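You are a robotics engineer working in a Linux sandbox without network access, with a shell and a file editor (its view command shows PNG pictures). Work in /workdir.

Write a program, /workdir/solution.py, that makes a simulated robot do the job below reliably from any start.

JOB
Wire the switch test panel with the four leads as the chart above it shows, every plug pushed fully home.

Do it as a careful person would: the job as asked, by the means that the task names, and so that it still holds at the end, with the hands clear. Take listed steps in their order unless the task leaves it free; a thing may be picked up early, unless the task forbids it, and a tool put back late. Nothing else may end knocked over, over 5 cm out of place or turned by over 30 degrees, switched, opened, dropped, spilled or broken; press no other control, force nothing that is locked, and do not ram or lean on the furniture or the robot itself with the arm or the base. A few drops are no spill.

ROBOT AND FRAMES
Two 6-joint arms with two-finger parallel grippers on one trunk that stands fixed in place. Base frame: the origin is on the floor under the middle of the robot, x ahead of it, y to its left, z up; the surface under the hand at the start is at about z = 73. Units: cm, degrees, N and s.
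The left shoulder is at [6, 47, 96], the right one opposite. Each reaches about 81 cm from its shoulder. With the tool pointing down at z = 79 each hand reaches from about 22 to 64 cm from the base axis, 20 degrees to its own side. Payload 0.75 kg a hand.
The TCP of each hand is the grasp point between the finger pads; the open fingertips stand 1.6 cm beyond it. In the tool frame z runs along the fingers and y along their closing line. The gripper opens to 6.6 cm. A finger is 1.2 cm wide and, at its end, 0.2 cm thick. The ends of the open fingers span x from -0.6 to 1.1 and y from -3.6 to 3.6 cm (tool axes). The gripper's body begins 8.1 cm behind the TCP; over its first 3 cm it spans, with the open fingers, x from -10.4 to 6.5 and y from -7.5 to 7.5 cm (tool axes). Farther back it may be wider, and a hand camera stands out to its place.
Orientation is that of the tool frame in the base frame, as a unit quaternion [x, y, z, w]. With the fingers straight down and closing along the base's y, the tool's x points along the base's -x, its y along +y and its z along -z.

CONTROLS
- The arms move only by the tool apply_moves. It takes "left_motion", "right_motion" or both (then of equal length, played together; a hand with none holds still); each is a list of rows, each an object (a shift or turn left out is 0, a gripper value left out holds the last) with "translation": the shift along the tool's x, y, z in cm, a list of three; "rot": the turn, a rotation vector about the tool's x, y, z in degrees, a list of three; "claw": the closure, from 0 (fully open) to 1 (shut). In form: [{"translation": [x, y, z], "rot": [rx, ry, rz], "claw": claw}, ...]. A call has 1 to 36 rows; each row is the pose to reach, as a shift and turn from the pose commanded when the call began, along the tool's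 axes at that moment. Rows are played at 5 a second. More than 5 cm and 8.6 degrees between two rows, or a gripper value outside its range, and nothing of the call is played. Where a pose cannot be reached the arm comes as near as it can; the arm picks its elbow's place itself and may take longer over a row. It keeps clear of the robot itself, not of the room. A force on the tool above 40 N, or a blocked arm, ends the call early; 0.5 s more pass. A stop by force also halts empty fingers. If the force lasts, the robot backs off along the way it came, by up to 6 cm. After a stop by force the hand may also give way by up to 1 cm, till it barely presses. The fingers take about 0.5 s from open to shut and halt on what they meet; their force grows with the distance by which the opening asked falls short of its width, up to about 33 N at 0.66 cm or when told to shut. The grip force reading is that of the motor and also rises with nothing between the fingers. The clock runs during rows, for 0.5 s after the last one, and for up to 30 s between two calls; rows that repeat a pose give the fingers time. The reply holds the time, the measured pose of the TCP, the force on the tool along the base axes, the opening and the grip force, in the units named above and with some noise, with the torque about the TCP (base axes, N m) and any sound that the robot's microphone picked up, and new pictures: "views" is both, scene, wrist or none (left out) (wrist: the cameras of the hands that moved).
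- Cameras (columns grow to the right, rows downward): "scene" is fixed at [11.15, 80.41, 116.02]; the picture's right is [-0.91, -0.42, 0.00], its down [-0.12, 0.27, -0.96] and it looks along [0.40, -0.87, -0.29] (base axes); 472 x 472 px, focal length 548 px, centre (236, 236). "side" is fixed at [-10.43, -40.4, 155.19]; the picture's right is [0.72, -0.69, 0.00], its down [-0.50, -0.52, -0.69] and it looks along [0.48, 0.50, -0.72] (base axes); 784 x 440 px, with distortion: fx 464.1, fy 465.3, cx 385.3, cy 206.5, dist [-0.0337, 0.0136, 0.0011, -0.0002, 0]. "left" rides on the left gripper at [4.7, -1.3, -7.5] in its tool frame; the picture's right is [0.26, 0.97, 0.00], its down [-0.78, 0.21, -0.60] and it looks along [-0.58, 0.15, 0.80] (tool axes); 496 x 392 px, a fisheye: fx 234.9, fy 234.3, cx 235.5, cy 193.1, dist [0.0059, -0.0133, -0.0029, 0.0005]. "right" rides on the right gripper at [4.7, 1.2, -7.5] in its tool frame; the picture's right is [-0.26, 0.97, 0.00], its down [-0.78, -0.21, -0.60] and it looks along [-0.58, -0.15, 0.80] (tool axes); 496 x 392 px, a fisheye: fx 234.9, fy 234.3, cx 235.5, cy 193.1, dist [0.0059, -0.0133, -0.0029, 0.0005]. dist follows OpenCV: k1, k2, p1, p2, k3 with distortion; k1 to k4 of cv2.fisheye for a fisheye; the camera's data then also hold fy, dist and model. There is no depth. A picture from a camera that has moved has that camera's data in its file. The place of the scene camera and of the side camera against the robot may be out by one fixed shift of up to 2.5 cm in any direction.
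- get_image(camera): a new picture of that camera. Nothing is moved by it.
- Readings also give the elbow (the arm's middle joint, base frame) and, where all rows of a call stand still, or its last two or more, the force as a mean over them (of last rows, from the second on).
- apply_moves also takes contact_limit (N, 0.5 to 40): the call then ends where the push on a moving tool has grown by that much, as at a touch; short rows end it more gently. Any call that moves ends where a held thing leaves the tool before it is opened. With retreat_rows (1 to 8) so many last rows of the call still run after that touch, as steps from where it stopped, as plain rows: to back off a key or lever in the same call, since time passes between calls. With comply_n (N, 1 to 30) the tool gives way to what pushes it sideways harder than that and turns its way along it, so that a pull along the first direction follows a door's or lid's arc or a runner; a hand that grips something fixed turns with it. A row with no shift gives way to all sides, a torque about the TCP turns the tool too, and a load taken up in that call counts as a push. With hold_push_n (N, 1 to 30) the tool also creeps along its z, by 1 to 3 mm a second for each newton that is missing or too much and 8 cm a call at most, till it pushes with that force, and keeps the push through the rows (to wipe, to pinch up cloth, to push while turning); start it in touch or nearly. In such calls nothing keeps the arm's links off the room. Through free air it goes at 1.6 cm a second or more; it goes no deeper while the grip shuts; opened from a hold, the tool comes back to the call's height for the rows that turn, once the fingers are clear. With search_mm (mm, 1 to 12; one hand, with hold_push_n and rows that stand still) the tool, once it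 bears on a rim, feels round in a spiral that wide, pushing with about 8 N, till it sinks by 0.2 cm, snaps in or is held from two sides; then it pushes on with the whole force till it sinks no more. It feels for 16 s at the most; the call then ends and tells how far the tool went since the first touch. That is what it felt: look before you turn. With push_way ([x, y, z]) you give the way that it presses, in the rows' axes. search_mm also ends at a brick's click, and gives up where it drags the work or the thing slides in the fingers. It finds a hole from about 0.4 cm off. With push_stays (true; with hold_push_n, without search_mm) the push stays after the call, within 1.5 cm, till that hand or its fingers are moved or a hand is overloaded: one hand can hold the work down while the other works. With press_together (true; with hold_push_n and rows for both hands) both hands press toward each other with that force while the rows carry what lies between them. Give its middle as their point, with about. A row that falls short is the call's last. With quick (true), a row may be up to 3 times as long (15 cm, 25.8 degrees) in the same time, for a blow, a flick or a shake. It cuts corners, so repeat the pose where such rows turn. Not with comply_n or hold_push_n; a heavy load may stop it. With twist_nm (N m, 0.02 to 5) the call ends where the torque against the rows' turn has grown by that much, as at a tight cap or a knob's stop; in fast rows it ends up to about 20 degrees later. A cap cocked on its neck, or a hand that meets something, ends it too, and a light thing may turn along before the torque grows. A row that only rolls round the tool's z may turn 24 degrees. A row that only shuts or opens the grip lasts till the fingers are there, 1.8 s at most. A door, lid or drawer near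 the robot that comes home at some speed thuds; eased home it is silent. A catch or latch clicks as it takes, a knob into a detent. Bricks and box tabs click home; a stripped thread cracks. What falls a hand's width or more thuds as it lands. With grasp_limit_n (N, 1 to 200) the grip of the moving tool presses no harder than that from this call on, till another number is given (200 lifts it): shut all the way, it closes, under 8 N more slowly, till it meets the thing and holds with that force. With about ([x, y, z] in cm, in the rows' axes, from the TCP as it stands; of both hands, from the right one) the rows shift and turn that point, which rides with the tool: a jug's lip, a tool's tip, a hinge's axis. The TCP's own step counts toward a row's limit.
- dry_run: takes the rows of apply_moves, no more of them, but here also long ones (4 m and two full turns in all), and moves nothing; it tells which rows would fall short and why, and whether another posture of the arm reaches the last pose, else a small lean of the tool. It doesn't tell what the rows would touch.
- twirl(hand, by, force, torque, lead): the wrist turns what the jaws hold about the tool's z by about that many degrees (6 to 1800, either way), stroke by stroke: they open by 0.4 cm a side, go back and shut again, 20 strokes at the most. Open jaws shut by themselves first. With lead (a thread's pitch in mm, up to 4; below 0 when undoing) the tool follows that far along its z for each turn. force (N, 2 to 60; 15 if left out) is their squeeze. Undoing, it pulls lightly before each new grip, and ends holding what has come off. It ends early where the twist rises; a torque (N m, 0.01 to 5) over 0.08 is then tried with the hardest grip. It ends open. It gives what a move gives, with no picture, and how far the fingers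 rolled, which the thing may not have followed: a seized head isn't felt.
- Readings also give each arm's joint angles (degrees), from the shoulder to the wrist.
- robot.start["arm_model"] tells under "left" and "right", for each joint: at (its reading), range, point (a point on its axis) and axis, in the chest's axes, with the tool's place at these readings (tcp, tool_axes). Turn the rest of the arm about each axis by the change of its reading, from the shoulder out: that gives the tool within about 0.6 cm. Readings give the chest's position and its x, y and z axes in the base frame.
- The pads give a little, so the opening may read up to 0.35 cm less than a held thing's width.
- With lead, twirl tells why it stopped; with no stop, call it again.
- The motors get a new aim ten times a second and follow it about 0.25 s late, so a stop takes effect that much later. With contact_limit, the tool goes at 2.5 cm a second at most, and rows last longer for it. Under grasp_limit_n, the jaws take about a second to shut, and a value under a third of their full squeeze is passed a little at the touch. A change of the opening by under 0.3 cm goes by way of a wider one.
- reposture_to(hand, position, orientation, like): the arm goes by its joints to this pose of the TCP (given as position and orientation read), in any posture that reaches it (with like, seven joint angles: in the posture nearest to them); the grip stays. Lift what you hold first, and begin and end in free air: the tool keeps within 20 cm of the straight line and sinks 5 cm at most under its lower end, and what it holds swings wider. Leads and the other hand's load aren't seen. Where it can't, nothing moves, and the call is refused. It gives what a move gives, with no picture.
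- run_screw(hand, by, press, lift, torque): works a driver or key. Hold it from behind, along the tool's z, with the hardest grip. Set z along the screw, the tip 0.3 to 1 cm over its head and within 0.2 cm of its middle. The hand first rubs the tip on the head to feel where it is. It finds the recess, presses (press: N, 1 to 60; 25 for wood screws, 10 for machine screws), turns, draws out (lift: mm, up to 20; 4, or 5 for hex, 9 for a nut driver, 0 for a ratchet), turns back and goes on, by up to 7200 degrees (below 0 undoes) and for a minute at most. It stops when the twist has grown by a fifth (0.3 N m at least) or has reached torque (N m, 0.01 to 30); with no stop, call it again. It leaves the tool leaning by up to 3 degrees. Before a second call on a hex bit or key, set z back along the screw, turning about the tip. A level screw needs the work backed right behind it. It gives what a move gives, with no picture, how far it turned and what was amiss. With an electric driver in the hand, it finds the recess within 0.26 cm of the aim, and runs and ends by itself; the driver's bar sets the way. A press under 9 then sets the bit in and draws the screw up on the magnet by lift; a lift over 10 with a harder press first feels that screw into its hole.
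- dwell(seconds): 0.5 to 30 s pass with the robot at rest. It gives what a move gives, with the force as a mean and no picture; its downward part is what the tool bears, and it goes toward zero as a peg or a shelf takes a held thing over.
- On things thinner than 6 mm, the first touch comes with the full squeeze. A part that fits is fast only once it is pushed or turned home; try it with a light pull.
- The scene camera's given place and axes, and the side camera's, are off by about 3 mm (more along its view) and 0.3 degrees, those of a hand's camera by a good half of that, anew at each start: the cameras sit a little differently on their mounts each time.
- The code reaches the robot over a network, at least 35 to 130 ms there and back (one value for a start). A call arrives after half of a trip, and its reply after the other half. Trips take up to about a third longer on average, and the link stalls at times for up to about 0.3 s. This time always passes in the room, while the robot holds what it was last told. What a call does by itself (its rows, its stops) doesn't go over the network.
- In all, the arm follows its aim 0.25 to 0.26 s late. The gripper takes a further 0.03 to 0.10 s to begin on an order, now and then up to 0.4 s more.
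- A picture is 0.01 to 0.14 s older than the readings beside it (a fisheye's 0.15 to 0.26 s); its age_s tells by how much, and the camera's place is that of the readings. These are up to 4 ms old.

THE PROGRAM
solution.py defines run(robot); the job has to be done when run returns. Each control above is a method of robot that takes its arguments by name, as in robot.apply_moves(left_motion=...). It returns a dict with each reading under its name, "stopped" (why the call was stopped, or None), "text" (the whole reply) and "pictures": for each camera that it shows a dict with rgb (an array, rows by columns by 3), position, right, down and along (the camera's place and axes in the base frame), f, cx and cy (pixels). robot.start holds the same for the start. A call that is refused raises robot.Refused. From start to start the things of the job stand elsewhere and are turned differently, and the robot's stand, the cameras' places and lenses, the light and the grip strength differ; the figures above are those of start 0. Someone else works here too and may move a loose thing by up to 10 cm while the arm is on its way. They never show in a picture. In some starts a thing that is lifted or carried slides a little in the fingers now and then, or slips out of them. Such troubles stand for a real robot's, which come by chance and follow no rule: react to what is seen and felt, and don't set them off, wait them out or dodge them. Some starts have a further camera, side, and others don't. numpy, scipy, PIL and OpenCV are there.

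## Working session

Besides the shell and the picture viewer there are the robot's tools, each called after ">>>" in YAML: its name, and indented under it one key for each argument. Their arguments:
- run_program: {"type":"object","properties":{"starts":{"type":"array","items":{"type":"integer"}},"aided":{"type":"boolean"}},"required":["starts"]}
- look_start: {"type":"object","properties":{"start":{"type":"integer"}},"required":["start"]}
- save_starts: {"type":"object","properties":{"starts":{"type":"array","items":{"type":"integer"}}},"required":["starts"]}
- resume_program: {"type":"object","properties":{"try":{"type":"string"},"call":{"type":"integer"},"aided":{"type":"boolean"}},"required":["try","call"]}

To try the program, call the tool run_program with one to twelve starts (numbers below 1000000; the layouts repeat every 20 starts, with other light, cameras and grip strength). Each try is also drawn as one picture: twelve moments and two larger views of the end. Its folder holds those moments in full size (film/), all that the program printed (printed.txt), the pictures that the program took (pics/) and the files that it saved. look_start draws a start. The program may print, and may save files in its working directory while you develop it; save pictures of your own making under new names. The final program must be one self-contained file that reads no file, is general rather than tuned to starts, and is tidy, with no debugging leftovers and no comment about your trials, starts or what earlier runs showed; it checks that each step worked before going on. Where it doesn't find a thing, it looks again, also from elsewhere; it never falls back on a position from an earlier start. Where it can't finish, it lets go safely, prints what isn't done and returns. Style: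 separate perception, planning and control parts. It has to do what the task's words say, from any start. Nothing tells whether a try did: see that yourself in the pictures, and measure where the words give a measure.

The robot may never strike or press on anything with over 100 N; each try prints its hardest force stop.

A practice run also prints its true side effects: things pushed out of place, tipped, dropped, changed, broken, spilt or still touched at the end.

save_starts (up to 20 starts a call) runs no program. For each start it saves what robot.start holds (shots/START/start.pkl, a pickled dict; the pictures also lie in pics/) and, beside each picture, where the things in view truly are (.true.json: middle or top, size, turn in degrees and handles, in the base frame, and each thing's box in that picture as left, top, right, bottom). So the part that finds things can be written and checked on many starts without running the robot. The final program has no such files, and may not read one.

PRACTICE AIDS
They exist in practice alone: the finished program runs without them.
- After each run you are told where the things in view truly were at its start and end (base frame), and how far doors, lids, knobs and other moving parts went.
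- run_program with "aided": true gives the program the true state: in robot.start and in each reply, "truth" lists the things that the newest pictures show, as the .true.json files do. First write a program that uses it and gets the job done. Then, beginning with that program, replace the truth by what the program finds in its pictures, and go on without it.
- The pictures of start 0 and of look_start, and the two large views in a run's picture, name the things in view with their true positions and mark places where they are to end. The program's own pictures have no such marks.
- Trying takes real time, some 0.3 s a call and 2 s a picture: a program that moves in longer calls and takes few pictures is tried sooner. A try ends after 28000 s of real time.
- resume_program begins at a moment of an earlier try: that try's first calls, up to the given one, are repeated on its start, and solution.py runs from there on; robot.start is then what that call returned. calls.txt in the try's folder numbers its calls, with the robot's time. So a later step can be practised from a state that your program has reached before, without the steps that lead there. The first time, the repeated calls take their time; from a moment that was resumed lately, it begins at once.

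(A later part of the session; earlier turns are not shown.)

```bash
cd /workdir && cat src/40_arm.py src/41_hand.py
```

```text
# ======================================================================================
# Control: one soft arm
# ======================================================================================

FULL_OPENING = 6.6
MOST_ROWS = 36


class Setback(Exception):
    """A step didn't work out; the job looks afresh and goes on."""


class Friction:
    """Each joint trails its command by a dead band; this learns the bands and leads the command by them."""

    # How the middle and the half width of each band grow with each cm that the wrist reaches out.
    BY_REACH = np.array([[0.0, 0.0], [-0.04, 0.019], [0.018, 0.0], [0.0, 0.0], [-0.012, 0.0], [0.0, 0.0]])

    def __init__(self, kinematics):
        self.kinematics = kinematics
        self.usual = np.array([[0.0, 0.14], [-0.48, 1.05], [0.05, 0.43], [0.0, 0.18], [-0.15, 0.2], [0.0, 0.15]])
        self.doubt = np.array([np.diag([0.15, 0.2 * half]) ** 2 for _, half in self.usual])

    def band(self, q):
        """The middle and the half width of each joint's band at a posture."""
        reach = np.linalg.norm((self.kinematics.links(q)[1] - self.kinematics.shoulder)[:2])
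        return (self.usual + self.BY_REACH * (reach - 45.0)).T

    def lead(self, q, lag, change):
        middle, half = self.band(q)
        wanted = np.clip(lag + 25.0 * change, middle - half, middle + half)
        return np.where(np.abs(change) > 0.004, wanted, lag)

    def learn(self, q, lag, way, distance):
        """Take in the lags after a free move; `way` is +1 or -1 for the joints that were sliding at its end."""
        middle, half = self.band(q)
        for joint, (usual, doubt) in enumerate(zip(self.usual, self.doubt)):
            doubt += np.diag([0.005, 0.0005]) ** 2 * (1.0 + distance) ** 2
            if way[joint]:
                effect = np.array([1.0, way[joint]])
                gain = doubt @ effect / (effect @ doubt @ effect + (0.15 if joint < 3 else 0.25) ** 2)
                usual += gain * (lag[joint] - middle[joint] - way[joint] * half[joint])
                usual[1] = max(usual[1], 0.05)
                doubt -= np.outer(gain, effect @ doubt)


class Arm:
    """Sends rows to one arm and keeps track of its readings and of the pose last commanded."""

    def __init__(self, robot, side):
        self.robot, self.side = robot, side
        self.kinematics = Kinematics(robot.start["arm_model"][side], np.array(robot.start["chest position"]))
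        self.friction = Friction(self.kinematics)
        self.take(robot.start)
        self.command = self.tool

    def take(self, reply):
        side = self.side
        self.reply = reply
        self.tool = Pose(reply[f"{side}_position"], Rotation.from_quat(reply[f"{side}_orientation"]).as_matrix())
        joints = np.array(reply[f"{side}_joint angles"])[USED_JOINTS]
        exact = self.kinematics.nearest(self.tool, joints)
        self.q = exact if exact is not None and np.abs(exact - joints).max() < 1.5 else joints
        self.opening = reply[f"{side}_width"]

    def send(self, poses, opening=None, **options):
        """Play commanded poses as one call.  True if all of them were played."""
        rows = []
        for pose in in_short_steps(self.command, poses):
            step = self.command.step_to(pose)
            rows.append({"translation": step[:3].tolist(), "rot": step[3:].tolist()})
            if opening is not None:
                rows[-1]["claw"] = float(np.clip(1.0 - opening / FULL_OPENING, 0.0, 1.0))
        try:
            self.take(self.robot.apply_moves(**{f"{self.side}_motion": rows}, **options))
        except self.robot.Refused as refusal:
            raise Setback(f"the {self.side} arm refused a move: {refusal}") from refusal
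        whole = not self.reply["stopped"] and "out of reach" not in self.reply["text"]
        self.command = poses[-1] if whole else self.tool
        return whole

    def lag(self):
        commanded = self.kinematics.nearest(self.command, self.q)
        return np.zeros(6) if commanded is None else np.clip(commanded - self.q, -4.0, 4.0)

    def follow(self, path, pace=3.0, opening=None, **options):
        """Go through a list of postures at up to `pace` cm a row.  True if nothing stopped the arm."""
        start, before, lag = self.q, self.q, self.lag()
        slid, poses, last_q = np.zeros(6), [self.command], self.q
        for index, q in enumerate(path):
            change, before = q - before, q
            slid = np.where(slid * change < 0.0, 0.0, slid) + change
            lag = self.friction.lead(q, lag, change)
            pose = self.kinematics.tool(q + lag)
            step = poses[-1].step_to(pose)
            if (index == len(path) - 1 or np.linalg.norm(step[:3]) > pace - 1.0 or np.linalg.norm(step[3:]) > 4.0
                    or np.abs(q - last_q).max() > 8.0):
                poses += in_short_steps(poses[-1], [pose], pace)
                last_q = q
        poses = poses[1:] + [poses[-1]] * 2
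        for first in range(0, len(poses), MOST_ROWS):
            final = first + MOST_ROWS >= len(poses)
            if not self.send(poses[first:first + MOST_ROWS], opening, **(options if final else {})):
                return False
        moved = (np.abs(slid) > 0.3) & (np.abs(self.q - path[-1]) < 0.7 * np.abs(slid))
        self.friction.learn(self.q, self.lag(), np.sign(slid) * moved, np.linalg.norm((self.q - start)[:3]))
        return True

    def grip(self, opening, **options):
        return self.send([self.command] * 3, opening, **options)

    def relax(self):
        """Command the joints to where they are, so that they push on nothing."""
        self.send([self.kinematics.tool(self.q + self.friction.band(self.q)[0])] * 2)


def in_short_steps(start, poses, pace=4.5):
    """The poses, with more between them where they are too far apart for one row."""
    rows = []
    for last, pose in zip([start] + poses, poses):
        step = last.step_to(pose)
        pieces = int(max(np.linalg.norm(step[:3]) / pace, np.linalg.norm(step[3:]) / 8.0)) + 1
        rows += [last.nudged(step * k / pieces) for k in range(1, pieces + 1)]
    return rows


class Creep:
    """Fine steps of an arm: each joint is led by the lag with which it last slid that way."""

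    LEAST = np.array([0.04, 0.05, 0.06, 0.1, 0.1, 0.2])

    def __init__(self, arm):
        self.arm = arm
        middle, half = arm.friction.band(arm.q)
        lag = arm.lag()
        self.edges = np.array([np.minimum(middle - 0.9 * half, lag), np.maximum(middle + 0.9 * half, lag)])

    def lead(self, change):
        """The lags that make the joints slide by `change`; those that are to stay keep theirs."""
        return np.where(np.abs(change) > self.LEAST, self.edges[(change > 0.0).astype(int), np.arange(6)], self.arm.lag() - change)

    def step(self, q, **options):
        arm, change = self.arm, q - self.arm.q
        whole = arm.send([arm.kinematics.tool(q + self.lead(change))], **options)
        ends = (change > 0.0).astype(int), np.arange(6)
        self.edges[ends] += 0.6 * (np.abs(change) > self.LEAST) * np.clip(arm.lag() - self.edges[ends], -0.6, 0.6)
        return whole


GRIPPED = (0.95, 1.42)


@dataclass
class Load:
    """A plug in the fingers: its pose in the tool frame as it was taken and as it was last seen."""
    colour: str
    taken: Pose
    hold: Pose
    anchor: np.ndarray


class Hand(Arm):
    """An arm with its camera.  Its poses are true ones in the panel frame, kept right by what it sees."""

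    def __init__(self, robot, side, scene):
        super().__init__(robot, side)
        self.scene, self.calibration, self.partner = scene, None, None
        self.first_view = View(robot.start["pictures"][side])
        self.mount = self.tool.inverse() @ self.first_view.reported
        self.residual, self.mat, self.view, self.fix = Pose(), None, None, None
        self.plug, self.load = None, None

    def model(self):
        model = self.calibration.model(self.side)
        model.tip = model.tip @ self.residual @ self.mount.inverse()
        return model

    def pose(self):
        return self.model().tool(self.q)

    def held(self):
        return self.pose() @ self.load.hold

    def balls(self):
        return arm_balls(self.model(), self.q, hand_balls(self.opening))

    def picture(self):
        if self.side not in self.reply["pictures"]:
            self.send([self.command] * 2, views="wrist")
        self.view = View(self.reply["pictures"][self.side])
        mask_own_hand(self.view, self.mount, self.opening)
        return self.view

    def look(self):
        """Take the picture, place it against the panel, and bring the calibration and the load up to date."""
        view, calibration = self.picture(), self.calibration
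        view.pose, covariance = calibration.predict(self.side, self.q)
        mask_balls(view, self.partner.balls() + [0.0, 0.0, 0.0, 0.8])
        self.fix = fit_camera(view, view.pose, 4.0 * covariance + spread(0.3, 0.7), self.scene.filled)
        self.residual = Pose()
        if self.fix.good():
            calibration.update(self.side, self.q, self.fix)
            expected = calibration.model(self.side).tool(self.q)
            slack = spread(0.06, 0.15)
            step = slack @ np.linalg.solve(slack + self.fix.covariance, expected.step_to(self.fix.pose))
            self.residual = Pose().nudged(step)
        tool = self.pose()
        view.pose = tool @ self.mount
        mat = mat_colour(view)
        self.mat = self.mat if mat is None else mat
        view.maps = colour_maps(view, self.mat)
        if self.load is not None:
            self.load.hold = tool.inverse() @ held_plug(view, self.mount, self.opening, self.load.colour, tool @ self.load.taken).pose
        return view

    def router(self, opening=None, laden=True):
        others = np.vstack([self.scene.balls(self.plug), self.partner.balls() + [0.0, 0.0, 0.0, 1.5]])
        load = (self.load.hold, self.load.anchor) if laden and self.load is not None else ()
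        return Router(self.model(), others, opening or self.opening, *load)

    def check(self, whole):
        """Raise a setback unless the last call ran to its end with the load still in the fingers."""
        if self.load is not None and self.opening < GRIPPED[0]:
            raise Setback(f"the {self.load.colour} plug slipped out of the fingers")
        if not whole:
            raise Setback(f"the {self.side} arm was stopped: {self.reply['stopped']}")

    def go(self, path, look, **options):
        if path is None:
            raise Setback(f"the {self.side} arm has no safe way")
        self.check(self.follow(path, **({"views": "wrist"} if look else {}), **options))
        return self.look() if look else None

    def travel(self, tool, like=None, opening=None, look=True):
        """Go to a pose through free air, in the posture nearest to `like` if that is given."""
        router = self.router(max(opening or 0.0, self.opening))
        goals = router.postures(tool, 2.0)
        if like is not None:
            goals = sorted(goals, key=lambda q: np.abs(q - like).sum())[:1]
        return self.go(router.far_way(self.q, goals), look, opening=opening, pace=3.5 if self.load is None else 2.5)

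    def slide(self, tool, look=True):
        """Go straight to a pose near the work."""
        return self.go(self.router(laden=False).close_way(self.q, tool, margin=-0.2), look, pace=2.0)

    def posture_for(self, tool, point):
        """The posture that brings a point of the tool frame to where `tool` has it; a slight turn is let be."""
        model = self.model()
        now = model.tool(self.q)
        twist = now.step_to(tool)[3:]
        turned = now.nudged(np.r_[0.0, 0.0, 0.0, twist * ramp(np.linalg.norm(twist), 0.8, 3.0)])
        q = model.nearest(turned.shifted(tool.out(point) - turned.out(point)), self.q)
        if q is None:
            raise Setback(f"the {self.side} arm can't reach that far")
        return q

    def settle(self, tool, tolerance):
        """Creep until the fingertips are within `tolerance` of where the pose has them, a few steps at most."""
        creep, tips = Creep(self), np.array([0.3, 0.0, 1.2])
        for _ in range(4):
            if np.linalg.norm(self.pose().out(tips) - tool.out(tips)) < tolerance:
                break
            self.check(creep.step(self.posture_for(tool, tips)))
```

```bash
cd /workdir && cat src/42_handling.py src/50_job.py
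```

```text
# ======================================================================================
# Control: taking, laying down and plugging in
# ======================================================================================

JOINT_STIFFNESS = np.array([130.0, 125.0, 220.0, 60.0, 120.0, 20.0])  # N m per radian
PIN_TIP = np.array([PIN_LENGTH, 0.0, 0.0])
MOST_PUSH, MOST_PUSH_OUTSIDE = 18.0, 7.5
# Where the pin is tried against the socket's middle, one place after the other: (up, left).
PROBES = [(0.0, 0.0), (0.0, 0.0), (-0.22, 0.0), (0.22, 0.0), (0.0, 0.22), (0.0, -0.22), (-0.45, 0.0), (0.45, 0.0)]


def follow_plug(view, colour, plug):
    """The plug's place from a new, nearer picture."""
    seen = fit_plug(view, view.maps[colour], plug.pose, plug.covariance + drift(0.07, 1.0))
    if fit_score(view, view.maps[colour], seen.pose) < 0.35:
        raise Setback(f"the {colour} plug is no longer where it was")
    return seen


def confirm_plug(views, colour, plug):
    """The plug's place from the survey and the last picture, unless that shows it to have been moved."""
    view, image = views[-1], views[-1].maps[colour]
    plug = follow_plug(view, colour, joint_sighting(views, colour, plug.pose))
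    fresh = plug_at(view, image, plug.middle)
    if fresh.score > fit_score(view, image, plug.pose) + 0.15:
        raise Setback(f"the {colour} plug has been moved")
    return plug


def take(hand, move):
    """Pick a plug off the mat and lift it."""
    grip, colour = move.grip, move.colour
    hand.plug = move.plug
    view = hand.travel((resting(move.plug.pose) @ grip.tool).shifted(grip.rise), grip.hover, grip.opening)
    plug = confirm_plug(hand.scene.views + [view], colour, move.plug)
    hand.scene.views = []
    for shift, tolerance in ((0.3 * grip.rise, 0.15 * grip.opening - 0.1), (0.2 * UP, 0.3)):
        plug = follow_plug(hand.slide((resting(plug.pose) @ grip.tool).shifted(shift)), colour, plug)
        hand.settle((resting(plug.pose) @ grip.tool).shifted(shift if shift[2] > 1.0 else 0.0), tolerance)
    hand.grip(0.0)
    if not GRIPPED[0] < hand.opening < GRIPPED[1] + 0.5 * grip.fouled:
        raise Setback(f"the fingers closed to {hand.opening:.1f} cm on the {colour} plug")
    tool = hand.pose()
    hold = squared(tool.inverse() @ resting(plug.pose))
    hand.load = Load(colour, hold, hold, hand.scene.anchor(colour))
    hand.slide(tool.shifted(0.7 * grip.rise))


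def squared(hold):
    """A plug's pose in the tool frame once the pads have closed on its flanks."""
    along = unit(hold.R[:, 0] * [1.0, 0.0, 1.0])
    left = np.array([0.0, np.sign(hold.R[1, 1]), 0.0])
    axes = np.column_stack([along, left, np.cross(along, left)])
    return Pose(hold.out(PLUG_MIDDLE) * [1.0, 0.0, 1.0] - axes @ PLUG_MIDDLE, axes)


def let_go(hand, opening=RELEASING):
    hand.grip(opening)
    hand.load = None


def touching_mat(tool, hold):
    """The tool raised or lowered until the lowest corner of the plug or of the fingers is just off the mat."""
    corners = np.vstack([FINGER[0], hold.out(PLUG_BODY), hold.out(PLUG_PIN)])
    return tool.shifted((0.1 - tool.out(corners)[:, 2].min()) * UP)


def lay_down(hand, spot):
    tool = spot @ hand.load.taken.inverse()
    hand.travel(tool.shifted(5.0 * UP))
    hand.slide(touching_mat(tool, hand.load.hold), look=False)
    let_go(hand)
    hand.slide(hand.pose().shifted(6.0 * UP), look=False)


def line_up(hand, home):
    """Creep the held plug along the axis of the pose `home` until a picture shows its pin right before the hole."""
    creep, fresh = Creep(hand), False
    for steps in range(14):
        tip = hand.held().out(PIN_TIP)
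        gap, miss = -tip[0], np.linalg.norm((tip - home.p)[1:])
        if fresh and 0.1 < gap < 0.65 and miss < 0.08 + 0.01 * steps:
            break
        goal = max(gap - 0.35, min(gap - 0.05, 0.45), 0.3)
        tool = home.shifted([-PIN_LENGTH - goal, 0.0, 0.0]) @ hand.load.hold.inverse()
        fresh = goal < 0.65
        hand.check(creep.step(hand.posture_for(tool, hand.load.hold.out(PIN_TIP)), **({"views": "wrist"} if fresh else {})))
        if fresh:
            hand.look()
    return creep


def push(hand, home, creep):
    """Push the held plug along the axis of the pose `home`, in short steps that lead the soft joints.

    True if it was heard to snap in.
    """
    model, hold = hand.model(), hand.load.hold

    def tip():
        return (model.tool(hand.q) @ hold).out(PIN_TIP)

    start, first = model.tool(hand.q), tip()
    ahead = hand.posture_for(start.shifted([0.3, 0.0, 0.0]), np.zeros(3)) - hand.q
    lag, force, steer, snapped = creep.lead(ahead) + ahead * (np.abs(ahead) <= creep.LEAST), 0.0, np.zeros(3), False
    for _ in range(45):
        depth = tip()[0]
        inside, stride = depth > 0.5, 0.25 if 0.3 < depth < 0.9 else 0.15
        q = model.nearest(start.shifted(np.r_[depth + stride, home.p[1:]] - first + steer), hand.q)
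        if q is None:
            break
        give = np.degrees(np.degrees(model.slopes(hand.q, tip())[0] / 100.0) / JOINT_STIFFNESS)
        hand.check(hand.send([hand.kinematics.tool(q + lag + give * force)]))
        force = max(0.0, force + np.clip((depth + stride - tip()[0]) / 0.08, -2.0, 2.0) * (1.0 if inside else 0.7))
        if not inside:
            steer[1:] = np.clip(steer[1:] + 0.6 * (home.p - tip())[1:], -0.7, 0.7)
        if snapped:
            break
        snapped = "snap" in hand.reply["text"] and tip()[0] > 0.5
        if not snapped and (tip()[0] > PIN_LENGTH + 1.0 or force > (MOST_PUSH if inside else MOST_PUSH_OUTSIDE)):
            break
    return snapped


def leave(hand, socket, roll):
    """Let go of a plug in its socket and draw the hand away."""
    away = entry_poses(socket, roll)[2] @ hand.load.hold.inverse()
    hand.relax()
    let_go(hand)
    hand.scene.served.add(socket)
    hand.slide(away, look=False)
    hand.scene.filled.add(socket)


def plug_in(hand, planner, socket):
    """Carry the held plug to a socket, push it home and leave it there."""
    router, load = hand.router(), hand.load
    entries = planner.entries(hand.side, hand.plug, load.hold, socket)
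    entries.sort(key=lambda entry: entry[0] + np.abs(entry[2] - hand.q)[3:].sum() / 150.0)
    roll, path = next(((roll, path) for _, roll, q in entries if (path := router.far_way(hand.q, [q]))), (0.0, None))
    hand.go(path, look=True, pace=2.5)
    for rise, aside in PROBES:
        slip = load.taken.step_to(load.hold)
        if np.linalg.norm(slip[:3]) > 0.9 or abs(slip[4]) > 14.0:
            raise Setback(f"the {load.colour} plug has slid in the fingers")
        home = at_socket(socket, roll, 0.0, rise, aside)
        hand.slide(home.shifted([-PIN_LENGTH - 1.3, 0.0, 0.0]) @ load.hold.inverse())
        if push(hand, home, line_up(hand, home)):
            return leave(hand, socket, roll)
        hand.relax()
    raise Setback(f"the {load.colour} plug didn't go in")


def push_again(hand, planner, colour, socket):
    """Take hold of a plug that stands out of its socket and push it home."""
    scene, hold = hand.scene, grip_pose(*PUSHING_GRIPS[0][:2]).inverse()
    hand.plug = None
    scene.filled.discard(socket)
    _, roll, q = next(iter(planner.entries(hand.side, None, hold, socket)), (0.0, 0.0, None))
    if q is None:
        raise Setback(f"the {hand.side} arm can't reach the {colour} plug")
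    hand.travel(entry_poses(socket, roll)[2] @ hold.inverse(), q, RELEASING)
    tool = at_socket(socket, roll, -scene.proud[socket]) @ hold.inverse()
    hand.slide(tool)
    hand.settle(tool, 0.2)
    hand.grip(0.0)
    hand.load = Load(colour, hold, hold, None)
    hand.check(True)
    push(hand, hand.held(), Creep(hand))
    leave(hand, socket, roll)


def withdraw(hand):
    """Get a hand out from between the plugs, by the first straight way that is open."""
    back = -hand.pose().R[:, 2] * [1.0, 1.0, 0.0]
    for shift in (5.0 * UP + 3.0 * back, 5.0 * UP, [-4.0, 0.0, 4.0], [-4.0, 0.0, 0.5]):
        path = hand.router(laden=False).close_way(hand.q, hand.pose().shifted(shift))
        if path is not None:
            return hand.follow(path, pace=2.0)
    return False


def put_back(hand, spot):
    """After a setback: lay what the hand still holds on the spot, or else on the mat below, and withdraw."""
    if hand.load is not None and hand.opening > 0.15:
        with contextlib.suppress(Setback):
            hand.slide(hand.pose().shifted([min(-4.0 - hand.held().out(PIN_TIP)[0], 0.0), 0.0, 0.0]), look=False)
            lay_down(hand, spot)
            return
    if hand.load is not None and hand.opening > 0.15:
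        path = hand.router(laden=False).close_way(hand.q, touching_mat(hand.pose(), hand.load.hold))
        if path is not None:
            hand.follow(path, pace=2.0)
    let_go(hand, max(hand.opening, RELEASING))
    if hand.pose().p[2] < 10.0:
        withdraw(hand)


# ======================================================================================
# The job
# ======================================================================================

# Places of the left hand, mirrored for the right one, as (x, y, z, yaw, tilt).
FIRST_LOOKS = [(30.0, 16.0, 97.0, 0.0, 28.0), (28.0, 8.0, 99.0, 0.0, 24.0), (28.0, 24.0, 97.0, -15.0, 28.0),
               (32.0, 14.0, 101.0, 15.0, 20.0)]  # base frame
ASIDE = (27.0, 36.0, 99.0, 0.0, 10.0)  # base frame
POSTS = [(-24.0, 9.0, 20.0, 0.0, 18.0), (-20.0, 27.0, 22.0, 0.0, 24.0)]  # panel frame
MORE_POSTS = [(-19.0, 3.0, 15.0, -15.0, 25.0), (-17.0, 19.0, 16.0, 0.0, 8.0), (-25.0, 17.0, 18.0, 0.0, -10.0),
              (-18.0, 33.0, 18.0, 0.0, 10.0)]  # panel frame
MOST_ROUNDS, MOST_IDLE_ROUNDS = 50, 3


def place_for(side, place):
    x, y, z, yaw, tilt = place
    way = 1.0 if side == "left" else -1.0
    return Pose([x, way * y, z], tool_axes(way * yaw, tilt))


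class Job:
    def __init__(self, robot):
        self.scene, self.history, self.pushed_again = Scene(), [], []
        self.hands = {side: Hand(robot, side, self.scene) for side in SIDES}
        left, right = self.hands.values()
        left.partner, right.partner = right, left

    def find_panel(self):
        """Let each hand look until it sees the panel, and start the calibration from that."""
        fixes = {}
        for side, hand in self.hands.items():
            for place in FIRST_LOOKS:
                path = hand.kinematics.line(hand.q, place_for(side, place))
                if path is None or not hand.follow(path, opening=FULL_OPENING, views="wrist"):
                    continue
                view = hand.picture()
                hand.mount, _ = fit_mount([hand.first_view, view], hand.mount, FULL_OPENING)
                mask_own_hand(view, hand.mount, FULL_OPENING)
                if fix := search_panel(view):
                    fixes[side] = fix
                    break
            else:
                raise Setback(f"the {side} hand's camera can't find the panel")
        calibration = Calibration({side: hand.kinematics for side, hand in self.hands.items()},
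                                  {side: hand.mount for side, hand in self.hands.items()},
                                  self.hands["left"].view.reported @ fixes["left"].pose.inverse())
        for side, hand in self.hands.items():
            hand.calibration = calibration
            calibration.update(side, hand.q, fixes[side])
        self.scene.views = [hand.look() for hand in self.hands.values()]

    def visit(self, hand, tool, look=True):
        """Send an empty hand to a pose; if there is no way, it draws back and tries once more."""
        for _ in range(2):
            try:
                view = hand.travel(tool, opening=FULL_OPENING, look=look)
                self.scene.views += [view] * look
                return
            except Setback:
                withdraw(hand)

    def step_aside(self, hand):
        tool = hand.model().base @ place_for(hand.side, ASIDE)
        if np.linalg.norm(hand.pose().p - tool.p) > 4.0:
            self.visit(hand, tool, look=False)

    def look_from(self, posts):
        """Each hand in turn visits those of the posts that it can reach."""
        for hand in sorted(self.hands.values(), key=lambda hand: hand.pose().p[2]):
            for post in posts:
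                tool = place_for(hand.side, post)
                if hand.router(FULL_OPENING).can_stand(tool):
                    self.visit(hand, tool)
            self.step_aside(hand)

    def read_scene(self):
        """Work out from the pictures which sockets are filled and where the other plugs lie.  True if all add up."""
        scene = self.scene
        scene.wiring = scene.wiring or read_chart(scene.views)
        if scene.wiring is None:
            return False
        sure, scene.proud = True, {}
        for colour in COLOURS:
            for socket in scene.served.intersection(scene.wiring[colour]):
                seen, gap = seated_plug(scene.views, colour, socket) or (None, 0.0)
                sure &= seen is not None and not 0.3 < seen < 0.8
                if seen is not None:
                    (scene.filled.add if seen > 0.55 else scene.filled.discard)(socket)
                if socket in scene.filled and gap > 0.25:
                    scene.proud[socket], sure = gap, False
            count = len(scene.free_sockets(colour))
            scene.loose[colour] = locate_plugs(scene.views, colour, count, scene.loose[colour])
            sure &= sum(plug.score > 0.6 for plug in scene.loose[colour]) == count
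        return sure

    def survey(self, thorough):
        """Bring the scene up to date, looking from more places if something is in doubt."""
        self.look_from(POSTS)
        if thorough or not self.read_scene():
            self.look_from(MORE_POSTS)
            self.read_scene()
        if self.scene.wiring is None:
            raise Setback("the chart can't be read")

    def planner(self):
        return Planner({side: hand.model() for side, hand in self.hands.items()}, self.scene, self.history)

    def make(self, move):
        hand = self.hands[move.grip.side]
        self.history.append(move)
        try:
            take(hand, move)
            if move.socket is None:
                lay_down(hand, move.spot)
            else:
                plug_in(hand, self.planner(), move.socket)
            move.worked = True
        except Setback as setback:
            print(f"Trying again: {setback}.")
            put_back(hand, flat(move.plug.pose))
        self.scene.loose[move.colour] = []

    def seat(self, socket):
        colour = next(colour for colour in COLOURS if socket in self.scene.wiring[colour])
        hand = self.hands["left" if (self.calibration_base() @ Pose(SOCKETS[socket])).p[1] > 0.0 else "right"]
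        self.pushed_again.append(socket)
        try:
            push_again(hand, self.planner(), colour, socket)
        except Setback as setback:
            print(f"Trying again: {setback}.")
            let_go(hand)
            withdraw(hand)

    def calibration_base(self):
        return self.hands["left"].model().base.inverse()

    def do(self):
        self.find_panel()
        scene, idle = self.scene, 0
        for _ in range(MOST_ROUNDS):
            self.survey(thorough=idle > 0)
            proud = [socket for socket in scene.proud if self.pushed_again.count(socket) < 2]
            if proud:
                self.seat(proud[0])
            elif len(scene.filled) == len(SOCKETS):
                return
            elif move := self.planner().next_move():
                idle = 0
                self.make(move)
            elif (idle := idle + 1) >= MOST_IDLE_ROUNDS:
                raise Setback("no way was found to the remaining plugs")
            scene.views = []
        raise Setback("too many tries were needed")

    def unfinished(self):
        scene = self.scene
        if not scene.wiring:
            return ["no lead is plugged in"]
        return ([f"{len(scene.free_sockets(colour))} {colour} plug(s) not plugged in" for colour in COLOURS if scene.free_sockets(colour)]
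                + [f"the plug in socket {socket + 1} from the left may not be fully home" for socket in scene.proud])


def run(robot):
    job = Job(robot)
    try:
        job.do()
    except Setback as setback:
        print(f"Stopped: {setback}.")
    print("Not done: " + "; ".join(job.unfinished()) if job.unfinished() else "All four leads are plugged in as the chart shows.")
```

```bash
cd /workdir && cat tmp/hook.py; cat src/22_survey.py src/23_calibration.py src/30_kinematics.py
```

```text
# ---------------- development logging ----------------
import pickle,time,traceback,os
np.set_printoptions(precision=2,suppress=True,linewidth=200)
LOG=[]; NOTES=open('notes.txt','w'); TAG=['start']; JOB=[]; T0=time.time()
def note(*a): print('[%d]'%(len(LOG)),*a,file=NOTES,flush=True)
def rv(R): return Rotation.from_matrix(R).as_rotvec(degrees=True)
class Spy:
    def __init__(s,robot): s._r=robot; s.start=robot.start; s.Refused=robot.Refused
    def apply_moves(s,**kw):
        r=s._r.apply_moves(**kw); side='left' if 'left_motion' in kw else 'right'
        LOG.append(dict(tag=TAG[0],side=side,truth=r.get('truth'),F=r[side+'_wrist_force'],w=r[side+'_width'],n=len(LOG)+1))
        extra=[l for l in r['text'].split('\n') if not l.startswith(('left_','right_','chest','clock','left joints','right joints','stops so far'))]
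        if extra: note('   !',extra)
        return r
    def __getattr__(s,name): return getattr(s._r,name)
def wrapm(owner,name,before=None,after=None):
    f=owner[name] if isinstance(owner,dict) else getattr(owner,name)
    def g(*a,**k):
        if before: before(*a,**k)
        r=f(*a,**k)
        if after: after(r,*a,**k)
        return r
    if isinstance(owner,dict): owner[name]=g
    else: setattr(owner,name,g)
def tr(h,colour):
    T=Pose([round(h.calibration.state[0]/5)*5,round((h.calibration.state[1]-2)/5)*5+2,73])
    return [(T.into(t['centre']).round(2).tolist(),round(wrap(t['yaw']+90)),t['tilt']) for t in h.reply.get('truth') or [] if t['name']==colour+' plug']
CUR=[None]
def looked(v,h):
    P=lambda p:None if p is None else (p.p.copy(),p.R.copy())
    LOG[-1].update(pic=h.reply['pictures'][h.side],pose=P(v.pose),mount=P(h.mount),mat=h.mat,hold=P(h.load and h.load.hold),taken=P(h.load and h.load.taken),fix=(h.fix.dots,h.fix.lines,h.fix.score),colour=CUR[0],filled=set(h.scene.filled),partner=h.partner.balls(),q=h.q.copy(),state=h.calibration.state.copy())
    if not h.fix.good() and TAG[0]!='take': note('   poor fix',TAG[0],h.fix.dots,h.fix.lines,round(h.fix.score))
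    if h.load is not None:
        B=h.held(); t=min(tr(h,CUR[0]),key=lambda t:np.linalg.norm(t[0]-B.p),default=None)
        note('   inhand',h.load.taken.step_to(h.load.hold)[[0,2,4]],'tip',B.out([1.4,0,0]),*(['true-mid',t[0]-B.out([-1.4,0,0]),t[1:]] if t else []))
wrapm(Hand,'look',after=looked)
def settag(t): return lambda *a,**k: TAG.__setitem__(0,t)
G=globals()
SNAP=[]
def scene_note(r,j,*a,**k):
    s=j.scene
    note('SCENE t=%d sim=%d'%(time.time()-T0,max(h.reply['clock'] for h in j.hands.values())),len(s.views),'views',sorted(s.filled),s.proud or '',' '.join(c+':'+' '.join('(%.1f,%.1f,%.1f,%.0f|%.2f)'%(*p.middle,p.yaw,p.score) for p in ps) for c,ps in s.loose.items() if ps))
    LOG[-1].update(scene=dict(wiring=s.wiring,filled=set(s.filled),loose={c:[(p.pose.p,p.pose.R,p.covariance,p.score) for p in ps] for c,ps in s.loose.items()},nviews=len(s.views),models={k:(lambda m:(m.base.p,m.base.R,m.offsets,m.tip.p,m.tip.R))(h.model()) for k,h in j.hands.items()}))
    if j.hands['left'].reply['clock']>SIMLIMIT: raise Setback('time limit')
wrapm(Job,'survey',settag('survey'),scene_note)
def planned(m,p):
    if m is None: return note('MOVE none')
    CUR[0]=m.colour; z=m.grip.tool.R[:,2]
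    note('MOVE t=%d'%(time.time()-T0),m.colour,m.plug.middle[:2],round(m.plug.yaw),m.grip.side,'tilt',round(np.degrees(np.arctan2(z[0],-z[2]))),'rev' if m.grip.tool.R[1,1]<0 else '','open',m.grip.opening,'FOULED'*int(m.grip.fouled),'->',m.socket if m.spot is None else (m.spot.out(PLUG_MIDDLE)[:2],round(yaw_of(m.spot.R[:,0]))))
wrapm(Planner,'next_move',after=planned)
wrapm(G,'take',settag('take'),lambda r,h,m: note('  took',h.opening,m.grip.tool.inverse().step_to(h.load.taken)[[0,2,4]]))
wrapm(G,'follow_plug',after=lambda r,v,c,p: note('   plug',r.middle,round(r.yaw,1),round(r.score,2),round(fit_score(v,v.maps[c],r.pose),2)))
wrapm(G,'lay_down',settag('lay'))
wrapm(G,'plug_in',settag('in'))
wrapm(G,'push_again',lambda *a: (note('AGAIN',a[2:]),settag('again')()))
TRACE=[]
def sent(r,h,*a,**k):
    if getattr(h,'load',None) is not None and TAG[0] in('in','again'): TRACE.append(h.held().out(PIN_TIP))
wrapm(Arm,'send',after=sent)
def trace(name,home):
    note('   '+name,' '.join('%.2f/%.2f/%.2f'%(t[0],*(t-home.p)[1:]) for t in TRACE).replace('0.','.')); TRACE.clear()
wrapm(G,'line_up',lambda *a: TRACE.__delitem__(slice(0,-1)),lambda r,h,home: trace('lined',home))
wrapm(G,'push',after=lambda r,h,home,c: (trace('pushed',home),note('  PUSH',r,'roll',rv(home.R)[0].round(),'q',h.q.round())))
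wrapm(G,'put_back',lambda *a: (note('SETBACK',sys.exc_info()[1]),settag('recover')()))
wrapm(G,'withdraw',lambda *a: note('  withdraw',sys.exc_info()[1]))
import sys
SIMLIMIT=1800
_run=run
def run(robot):
    try: _run(Spy(robot))
    except Exception: note(traceback.format_exc()); print(traceback.format_exc()[-400:])
    finally: note('END t=%d'%(time.time()-T0)); pickle.dump(LOG,open('log.pkl','wb'))
# ======================================================================================
# Perception: what several pictures tell together
# ======================================================================================

PLUG_AXIS = np.array([(x, 0.0, 0.0) for x in np.arange(-PLUG_LENGTH - NECK_LENGTH, 0.1, 0.6)])
# The chart's inks as logarithms of their red, green and blue against its paper.
INKS = {"red": (-0.15, -1.25, -1.25), "yellow": (0.05, -0.1, -1.25), "blue": (-1.2, -0.75, -0.1), "black": (-1.4, -1.35, -1.3)}

SEATED_SPREAD = np.diag([0.4, 0.03, 0.03, 20.0, 2.0, 2.0]) ** 2
HELD_SPREAD = np.diag([0.25, 0.06, 0.25, 2.0, 4.0, 1.2]) ** 2


def read_chart(views):
    """For each colour the two sockets under its dots on the chart; None unless the pictures settle it."""
    core = np.array([(0.0, y, z) for y, z in shift_grid(0.3, 3)])
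    rim = np.array([(0.0, 1.5 * np.cos(a), 1.5 * np.sin(a)) for a in np.radians(np.arange(0, 360, 20))])
    inks = np.array([INKS[colour] for colour in COLOURS])
    misfit, looks = np.zeros((len(SOCKETS), len(COLOURS))), np.zeros(len(SOCKETS))
    for view, (index, dot) in itertools.product(views, enumerate(CHART_DOTS)):
        if sample(view.clear, view.pixels(dot + rim)).min() > 0.99:
            paper = np.percentile(sample(view.image, view.pixels(dot + rim)), 80, axis=0)
            ink = np.log((sample(view.image, view.pixels(dot + core)).mean(axis=0) + 3.0) / paper)
            misfit[index] += np.linalg.norm((ink - inks) - 0.6 * (ink - inks).mean(axis=1, keepdims=True), axis=1)
            looks[index] += 1
    colours = np.argmin(misfit, axis=1)
    wiring = {colour: np.nonzero(colours == k)[0].tolist() for k, colour in enumerate(COLOURS)}
    return wiring if looks.all() and all(len(pair) == 2 for pair in wiring.values()) else None


def view_weight(view, plug):
    """How much a picture can tell of a plug there: more when near, from above and in the clear."""
    share = sample(view.clear, view.pixels(plug.out(PLUG_AXIS))).mean()
    steepness = unit(view.pose.p - plug.p)[2]
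    return float(ramp(share, 0.5, 1.0) * steepness * pixels_per_cm(view, plug.p) ** 2)


def joint_sighting(views, colour, plug):
    """Fit a lying plug to all the pictures that show its place, and score it on them."""
    weights = np.array([view_weight(view, plug) for view in views])
    useful = [(weights[k], views[k]) for k in np.argsort(weights) if weights[k] > 0.15 * weights.max()]
    sighting = Sighting(plug, lying_spread(0.5, 10.0))
    for _, view in useful:
        sighting = fit_plug(view, view.maps[colour], sighting.pose, sighting.covariance + drift(0.1, 1.0))
    scores = [likeness(view, view.maps[colour], sighting.pose, shift_grid(0.2 * pixels_per_cm(view, plug.p), 3)).max()
              for _, view in useful]
    total = sum(weight for weight, _ in useful)
    sighting.score = float(np.dot(scores, [weight for weight, _ in useful]) / (total + 2.0))
    return sighting


def locate_plugs(views, colour, count, before):
    """Up to `count` lying plugs of a colour that the pictures agree on; `before` is where they were last seen."""
    found = [joint_sighting(views, colour, flat(plug.pose)) for plug in before]
    if len(found) == count and all(plug.score > 0.75 and np.linalg.norm(plug.middle - old.middle) < 0.5
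                                   for plug, old in zip(found, before)):
        return found
    seeds = []
    for view in views:
        if colour not in view.plugs:
            view.plugs[colour] = find_plugs(view, view.maps[colour])
        for seed in view.plugs[colour]:
            if all(np.linalg.norm(seed.middle - other.middle) > 0.5 or abs(wrap(seed.yaw - other.yaw)) > 15.0 for other in seeds):
                seeds.append(seed)
    trials = found + [joint_sighting(views, colour, lying_plug(seed.middle + shift * heading(seed.yaw), seed.yaw + flip))
                      for seed in seeds for flip, shift in ((0.0, 0.0), (180.0, -0.4))]
    found = []
    for trial in sorted(trials, key=lambda trial: -trial.score):
        if trial.score > 0.4 and not any(same_place(trial.pose, other.pose) for other in found):
            found.append(trial)
    return found[:count]


def same_place(a, b):
    """Whether two plugs would lie in each other."""
    gaps = np.linalg.norm(a.out(PLUG_AXIS[2:])[:, None] - b.out(PLUG_AXIS[2:]), axis=-1)
    return gaps.min() < 0.75


def clutter(views, colours, points):
    """How far the pictures agree that a lead of one of the colours lies at each of the points (0 to 1)."""
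    total, weights = np.zeros(points.shape[:-1]), np.full(points.shape[:-1], 1e-9)
    for view in views:
        pixels = view.pixels(points)
        weight = sample(view.clear, pixels) / np.linalg.norm(points - view.pose.p, axis=-1) ** 4
        total += weight * sample(np.max([view.maps[colour] for colour in colours], axis=0), pixels)
        weights += weight
    return total / weights


def strand(views, colours, points):
    """How surely a cable of one of the colours passes through each point: it must show there in every picture."""
    best = np.zeros(points.shape[:-1])
    for colour in colours:
        least, looks = np.ones(points.shape[:-1]), np.zeros(points.shape[:-1])
        for view in views:
            pixels = view.pixels(points)
            seen = (sample(view.clear, pixels) > 0.99) & (np.linalg.norm(points - view.pose.p, axis=-1) < 42.0)
            widened = cv2.dilate(view.maps[colour], np.ones((3, 3), np.uint8))
            least = np.where(seen, np.minimum(least, sample(widened, pixels)), least)
            looks += seen
        best = np.maximum(best, least * (looks >= 2))
    return best


def seated_plug(views, colour, socket):
    """How well the pictures show a plug of that colour in a socket, and by how much it stands out of it."""
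    guess = Pose(SOCKETS[socket])
    weights = np.array([view_weight(view, guess) for view in views])
    found = []
    for view, weight in zip(views, weights):
        if weight > 0.2 * weights.max():
            image = view.maps[colour]
            fits = [fit_plug(view, image, guess.shifted([-gap, 0.0, 0.0]), SEATED_SPREAD) for gap in (0.0, 0.7)]
            plug = max(fits, key=lambda fit: fit_score(view, image, fit.pose)).pose
            found.append((sample(image, view.pixels(plug.out(PLUG_AXIS[1:4]))).mean(), -plug.p[0], weight))
    if not found:
        return None
    scores, gaps, weights = np.transpose(found)
    return float(np.average(scores, weights=weights)), float(np.average(gaps, weights=weights))


def held_plug(view, mount, opening, colour, guess):
    """The plug between the fingers, which may have slid or swung there from the pose `guess`."""
    view = copy.copy(view)
    # Only the finger on the camera's side hides the plug, but a black plug doesn't stand out from the other one.
    mask_own_hand(view, mount, opening, 2, (1.0, -1.0) if colour == "black" else (np.sign(mount.p[1]),))
    glare = cv2.dilate((view.rgb.min(axis=2) > 200).astype(np.uint8), np.ones((5, 5), np.uint8))
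    view.clear[glare > 0] = 0.0
    near = fit_plug(view, view.maps[colour], guess, HELD_SPREAD)
    if near.score > 0.55:
        return near
    middle = Pose(PLUG_MIDDLE)
    slips = [guess @ middle.nudged([x, 0.0, z, 0.0, pitch, 0.0]) @ middle.inverse()
             for x in (-0.6, 0.0, 0.6) for z in (-0.45, 0.0, 0.45) for pitch in (-12.0, 0.0, 12.0)]
    far = max((fit_plug(view, view.maps[colour], pose, HELD_SPREAD) for pose in slips),
              key=lambda fit: fit.score - 0.04 * np.linalg.norm(guess.step_to(fit.pose) / np.sqrt(np.diag(HELD_SPREAD))))
    return far if far.score > near.score + 0.15 else near
class Calibration:
    """A Kalman filter for the panel's place and, for each arm, its joints' errors and its camera's seat."""

    def __init__(self, kinematics, mounts, panel):
        self.kinematics, self.mounts = kinematics, mounts
        self.state = np.r_[panel.p, yaw_of(panel.R[:, 0]), np.zeros(24)]
        arm = [1.5, 1.0, 1.0, 3.0, 3.0, 3.0, 0.25, 0.25, 0.25, 0.4, 0.4, 0.4]
        self.covariance = np.diag(np.r_[4.0, 4.0, 3.0, 8.0, arm, arm] ** 2.0)
        self.last_q = {}

    @staticmethod
    def part(side):
        return 4 + 12 * SIDES.index(side) + np.arange(12)

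    def model(self, side, state=None):
        """Kinematics whose tool is the side's camera, in the panel frame."""
        state = self.state if state is None else state
        own = state[self.part(side)]
        base = Pose(state[:3], about_z(state[3])).inverse()
        return self.kinematics[side].placed(base, own[:6], self.mounts[side].nudged(own[6:]))

    def expect(self, side, q):
        """The camera's pose at a posture, and its slopes by the state."""
        pose = self.model(side).tool(q)
        slope = np.zeros((6, len(self.state)))
        for index in np.r_[np.arange(4), self.part(side)]:
            state = self.state + 1e-3 * np.eye(len(self.state))[index]
            slope[:, index] = pose.step_to(self.model(side, state).tool(q)) / 1e-3
        return pose, slope

    def predict(self, side, q):
        """The camera's pose at a new posture and its covariance.  Play in the joints shifts as they turn."""
        joints = self.part(side)[:6]
        travel = np.abs(q - self.last_q.get(side, q))
        self.covariance[joints, joints] += travel * [2e-4, 4e-4, 4e-4, 2e-3, 2e-3, 2e-3]
        self.last_q[side] = q
        pose, slope = self.expect(side, q)
        return pose, slope @ self.covariance @ slope.T

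    def update(self, side, q, fix):
        prior = self.state
        for _ in range(3):
            pose, slope = self.expect(side, q)
            noise = fix.covariance + spread(0.06, 0.15)
            gain = self.covariance @ slope.T @ np.linalg.inv(slope @ self.covariance @ slope.T + noise)
            self.state = prior + gain @ (pose.step_to(fix.pose) + slope @ (self.state - prior))
        self.covariance = self.covariance - gain @ slope @ self.covariance


# ======================================================================================
# Planning: the arms' joints
# ======================================================================================

USED_JOINTS = [0, 1, 3, 4, 5, 6]
JOINT_MARGIN = 5.0


class Kinematics:
    """Swivel, shoulder, elbow and a three-axis wrist, sized from the robot's own arm model.

    As made it gives the poses that the robot reads; `placed` makes one for true poses in the panel frame.
    """

    def __init__(self, model, chest):
        point, at = np.array(model["point"]), np.array(model["at"])
        self.shoulder = point[1] + chest
        self.way = np.sign(model["axis"][0][2])
        upper = point[3] - point[1]
        self.upper = np.linalg.norm(upper)
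        self.crank = np.degrees(np.arccos(upper[2] / self.upper)) - at[1]
        self.fore = np.linalg.norm(point[5] - point[3])
        self.hand = np.linalg.norm(model["tcp"] - point[5])
        self.low, self.high = np.array(model["range"])[USED_JOINTS].T
        self.base, self.offsets, self.tip = Pose(), np.zeros(6), Pose()

    def placed(self, base, offsets, tip):
        other = copy.copy(self)
        other.base, other.offsets, other.tip = base, offsets, tip
        return other

    def links(self, q):
        """Elbow, wrist and the tool's pose."""
        q = q + self.offsets
        swivel = about_z(self.way * q[0])
        forearm = swivel @ about_y(q[1] + q[2])
        axes = forearm @ about_z(self.way * q[3]) @ about_y(q[4]) @ about_z(self.way * q[5])
        elbow = self.shoulder + self.upper * (swivel @ about_y(q[1] + self.crank))[:, 2]
        wrist = elbow + self.fore * forearm[:, 2]
        return self.base.out(elbow), self.base.out(wrist), self.base @ Pose(wrist + self.hand * axes[:, 2], axes) @ self.tip

    def tool(self, q):
        return self.links(q)[2]

    def slopes(self, q, point):
        """How a point that rides with the tool moves, in cm per degree of each joint."""
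        own = self.tool(q).into(point)
        return np.array([(self.tool(q + 1e-3 * e).out(own) - point) / 1e-3 for e in np.eye(6)]).T

    def reach(self, wrist):
        """The first three joints for a place of the wrist, or None."""
        v = self.base.into(wrist) - self.shoulder
        d = np.linalg.norm(v)
        if not 10.0 < d < self.upper + self.fore - 0.05:
            return None
        lean = np.degrees(np.arccos(v[2] / d))
        up = np.degrees(np.arccos((self.upper ** 2 + d ** 2 - self.fore ** 2) / (2.0 * self.upper * d)))
        down = np.degrees(np.arccos((self.fore ** 2 + d ** 2 - self.upper ** 2) / (2.0 * self.fore * d)))
        return np.array([self.way * yaw_of(v), lean - up - self.crank, up + down + self.crank]) - self.offsets[:3]

    def postures(self, tool):
        """Both wrist postures for a tool pose, whether within the joints' ranges or not."""
        flange = tool @ self.tip.inverse()
        arm = self.reach(flange.p - self.hand * flange.R[:, 2])
        if arm is None:
            return []
        swivel, shoulder, elbow = arm + self.offsets[:3]
        m = (self.base.R @ about_z(self.way * swivel) @ about_y(shoulder + elbow)).T @ flange.R
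        roll, spin = self.way * yaw_of(m[:, 2]), self.way * yaw_of([-m[2, 0], m[2, 1]])
        bend = np.degrees(np.arccos(np.clip(m[2, 2], -1.0, 1.0)))
        return [np.r_[arm, wrap(np.array(wrist) - self.offsets[3:])]
                for wrist in ([roll, bend, spin], [roll + 180.0, -bend, spin + 180.0])]

    def nearest(self, tool, q):
        """The posture for a tool pose that continues from q, or None."""
        options = [q + wrap(other - q) for other in self.postures(tool)]
        return min(options, key=lambda other: np.abs(other - q).sum(), default=None)

    def slack(self, q):
        """Degrees to the nearest end of a joint's range; a nearly straight elbow counts as an end."""
        return min((q - self.low).min(), (self.high - q).min(), q[2] - self.crank - 15.0)

    def line(self, q, goal):
        """Postures along the straight way of the tool from q to a pose; None if the joints can't follow it."""
        start = self.tool(q)
        step = start.step_to(goal)
        count = int(max(np.linalg.norm(step[:3]) / 1.0, np.linalg.norm(step[3:]) / 2.5)) + 1
        path = [q]
        for share in np.arange(1, count + 1) / count:
            nxt = self.nearest(start.nudged(step * share), path[-1])
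            if nxt is None or self.slack(nxt) < min(1.5, self.slack(q)) or np.abs(nxt - path[-1]).max() > 25.0:
                return None
            path.append(nxt)
        return path[1:]

    def swing(self, q, goal):
        """Postures from q to the posture `goal`: the wrist goes straight while its joints turn evenly."""
        a, b = self.links(q)[1], self.links(goal)[1]
        count = int(max(np.linalg.norm(b - a) / 1.0, np.abs(goal - q).max() / 3.0)) + 1
        arms = [self.reach(a + (b - a) * k / count) for k in range(1, count + 1)]
        if any(arm is None for arm in arms):
            return None
        return [np.r_[arm, (q + (goal - q) * k / count)[3:]] for k, arm in enumerate(arms, 1)]
```

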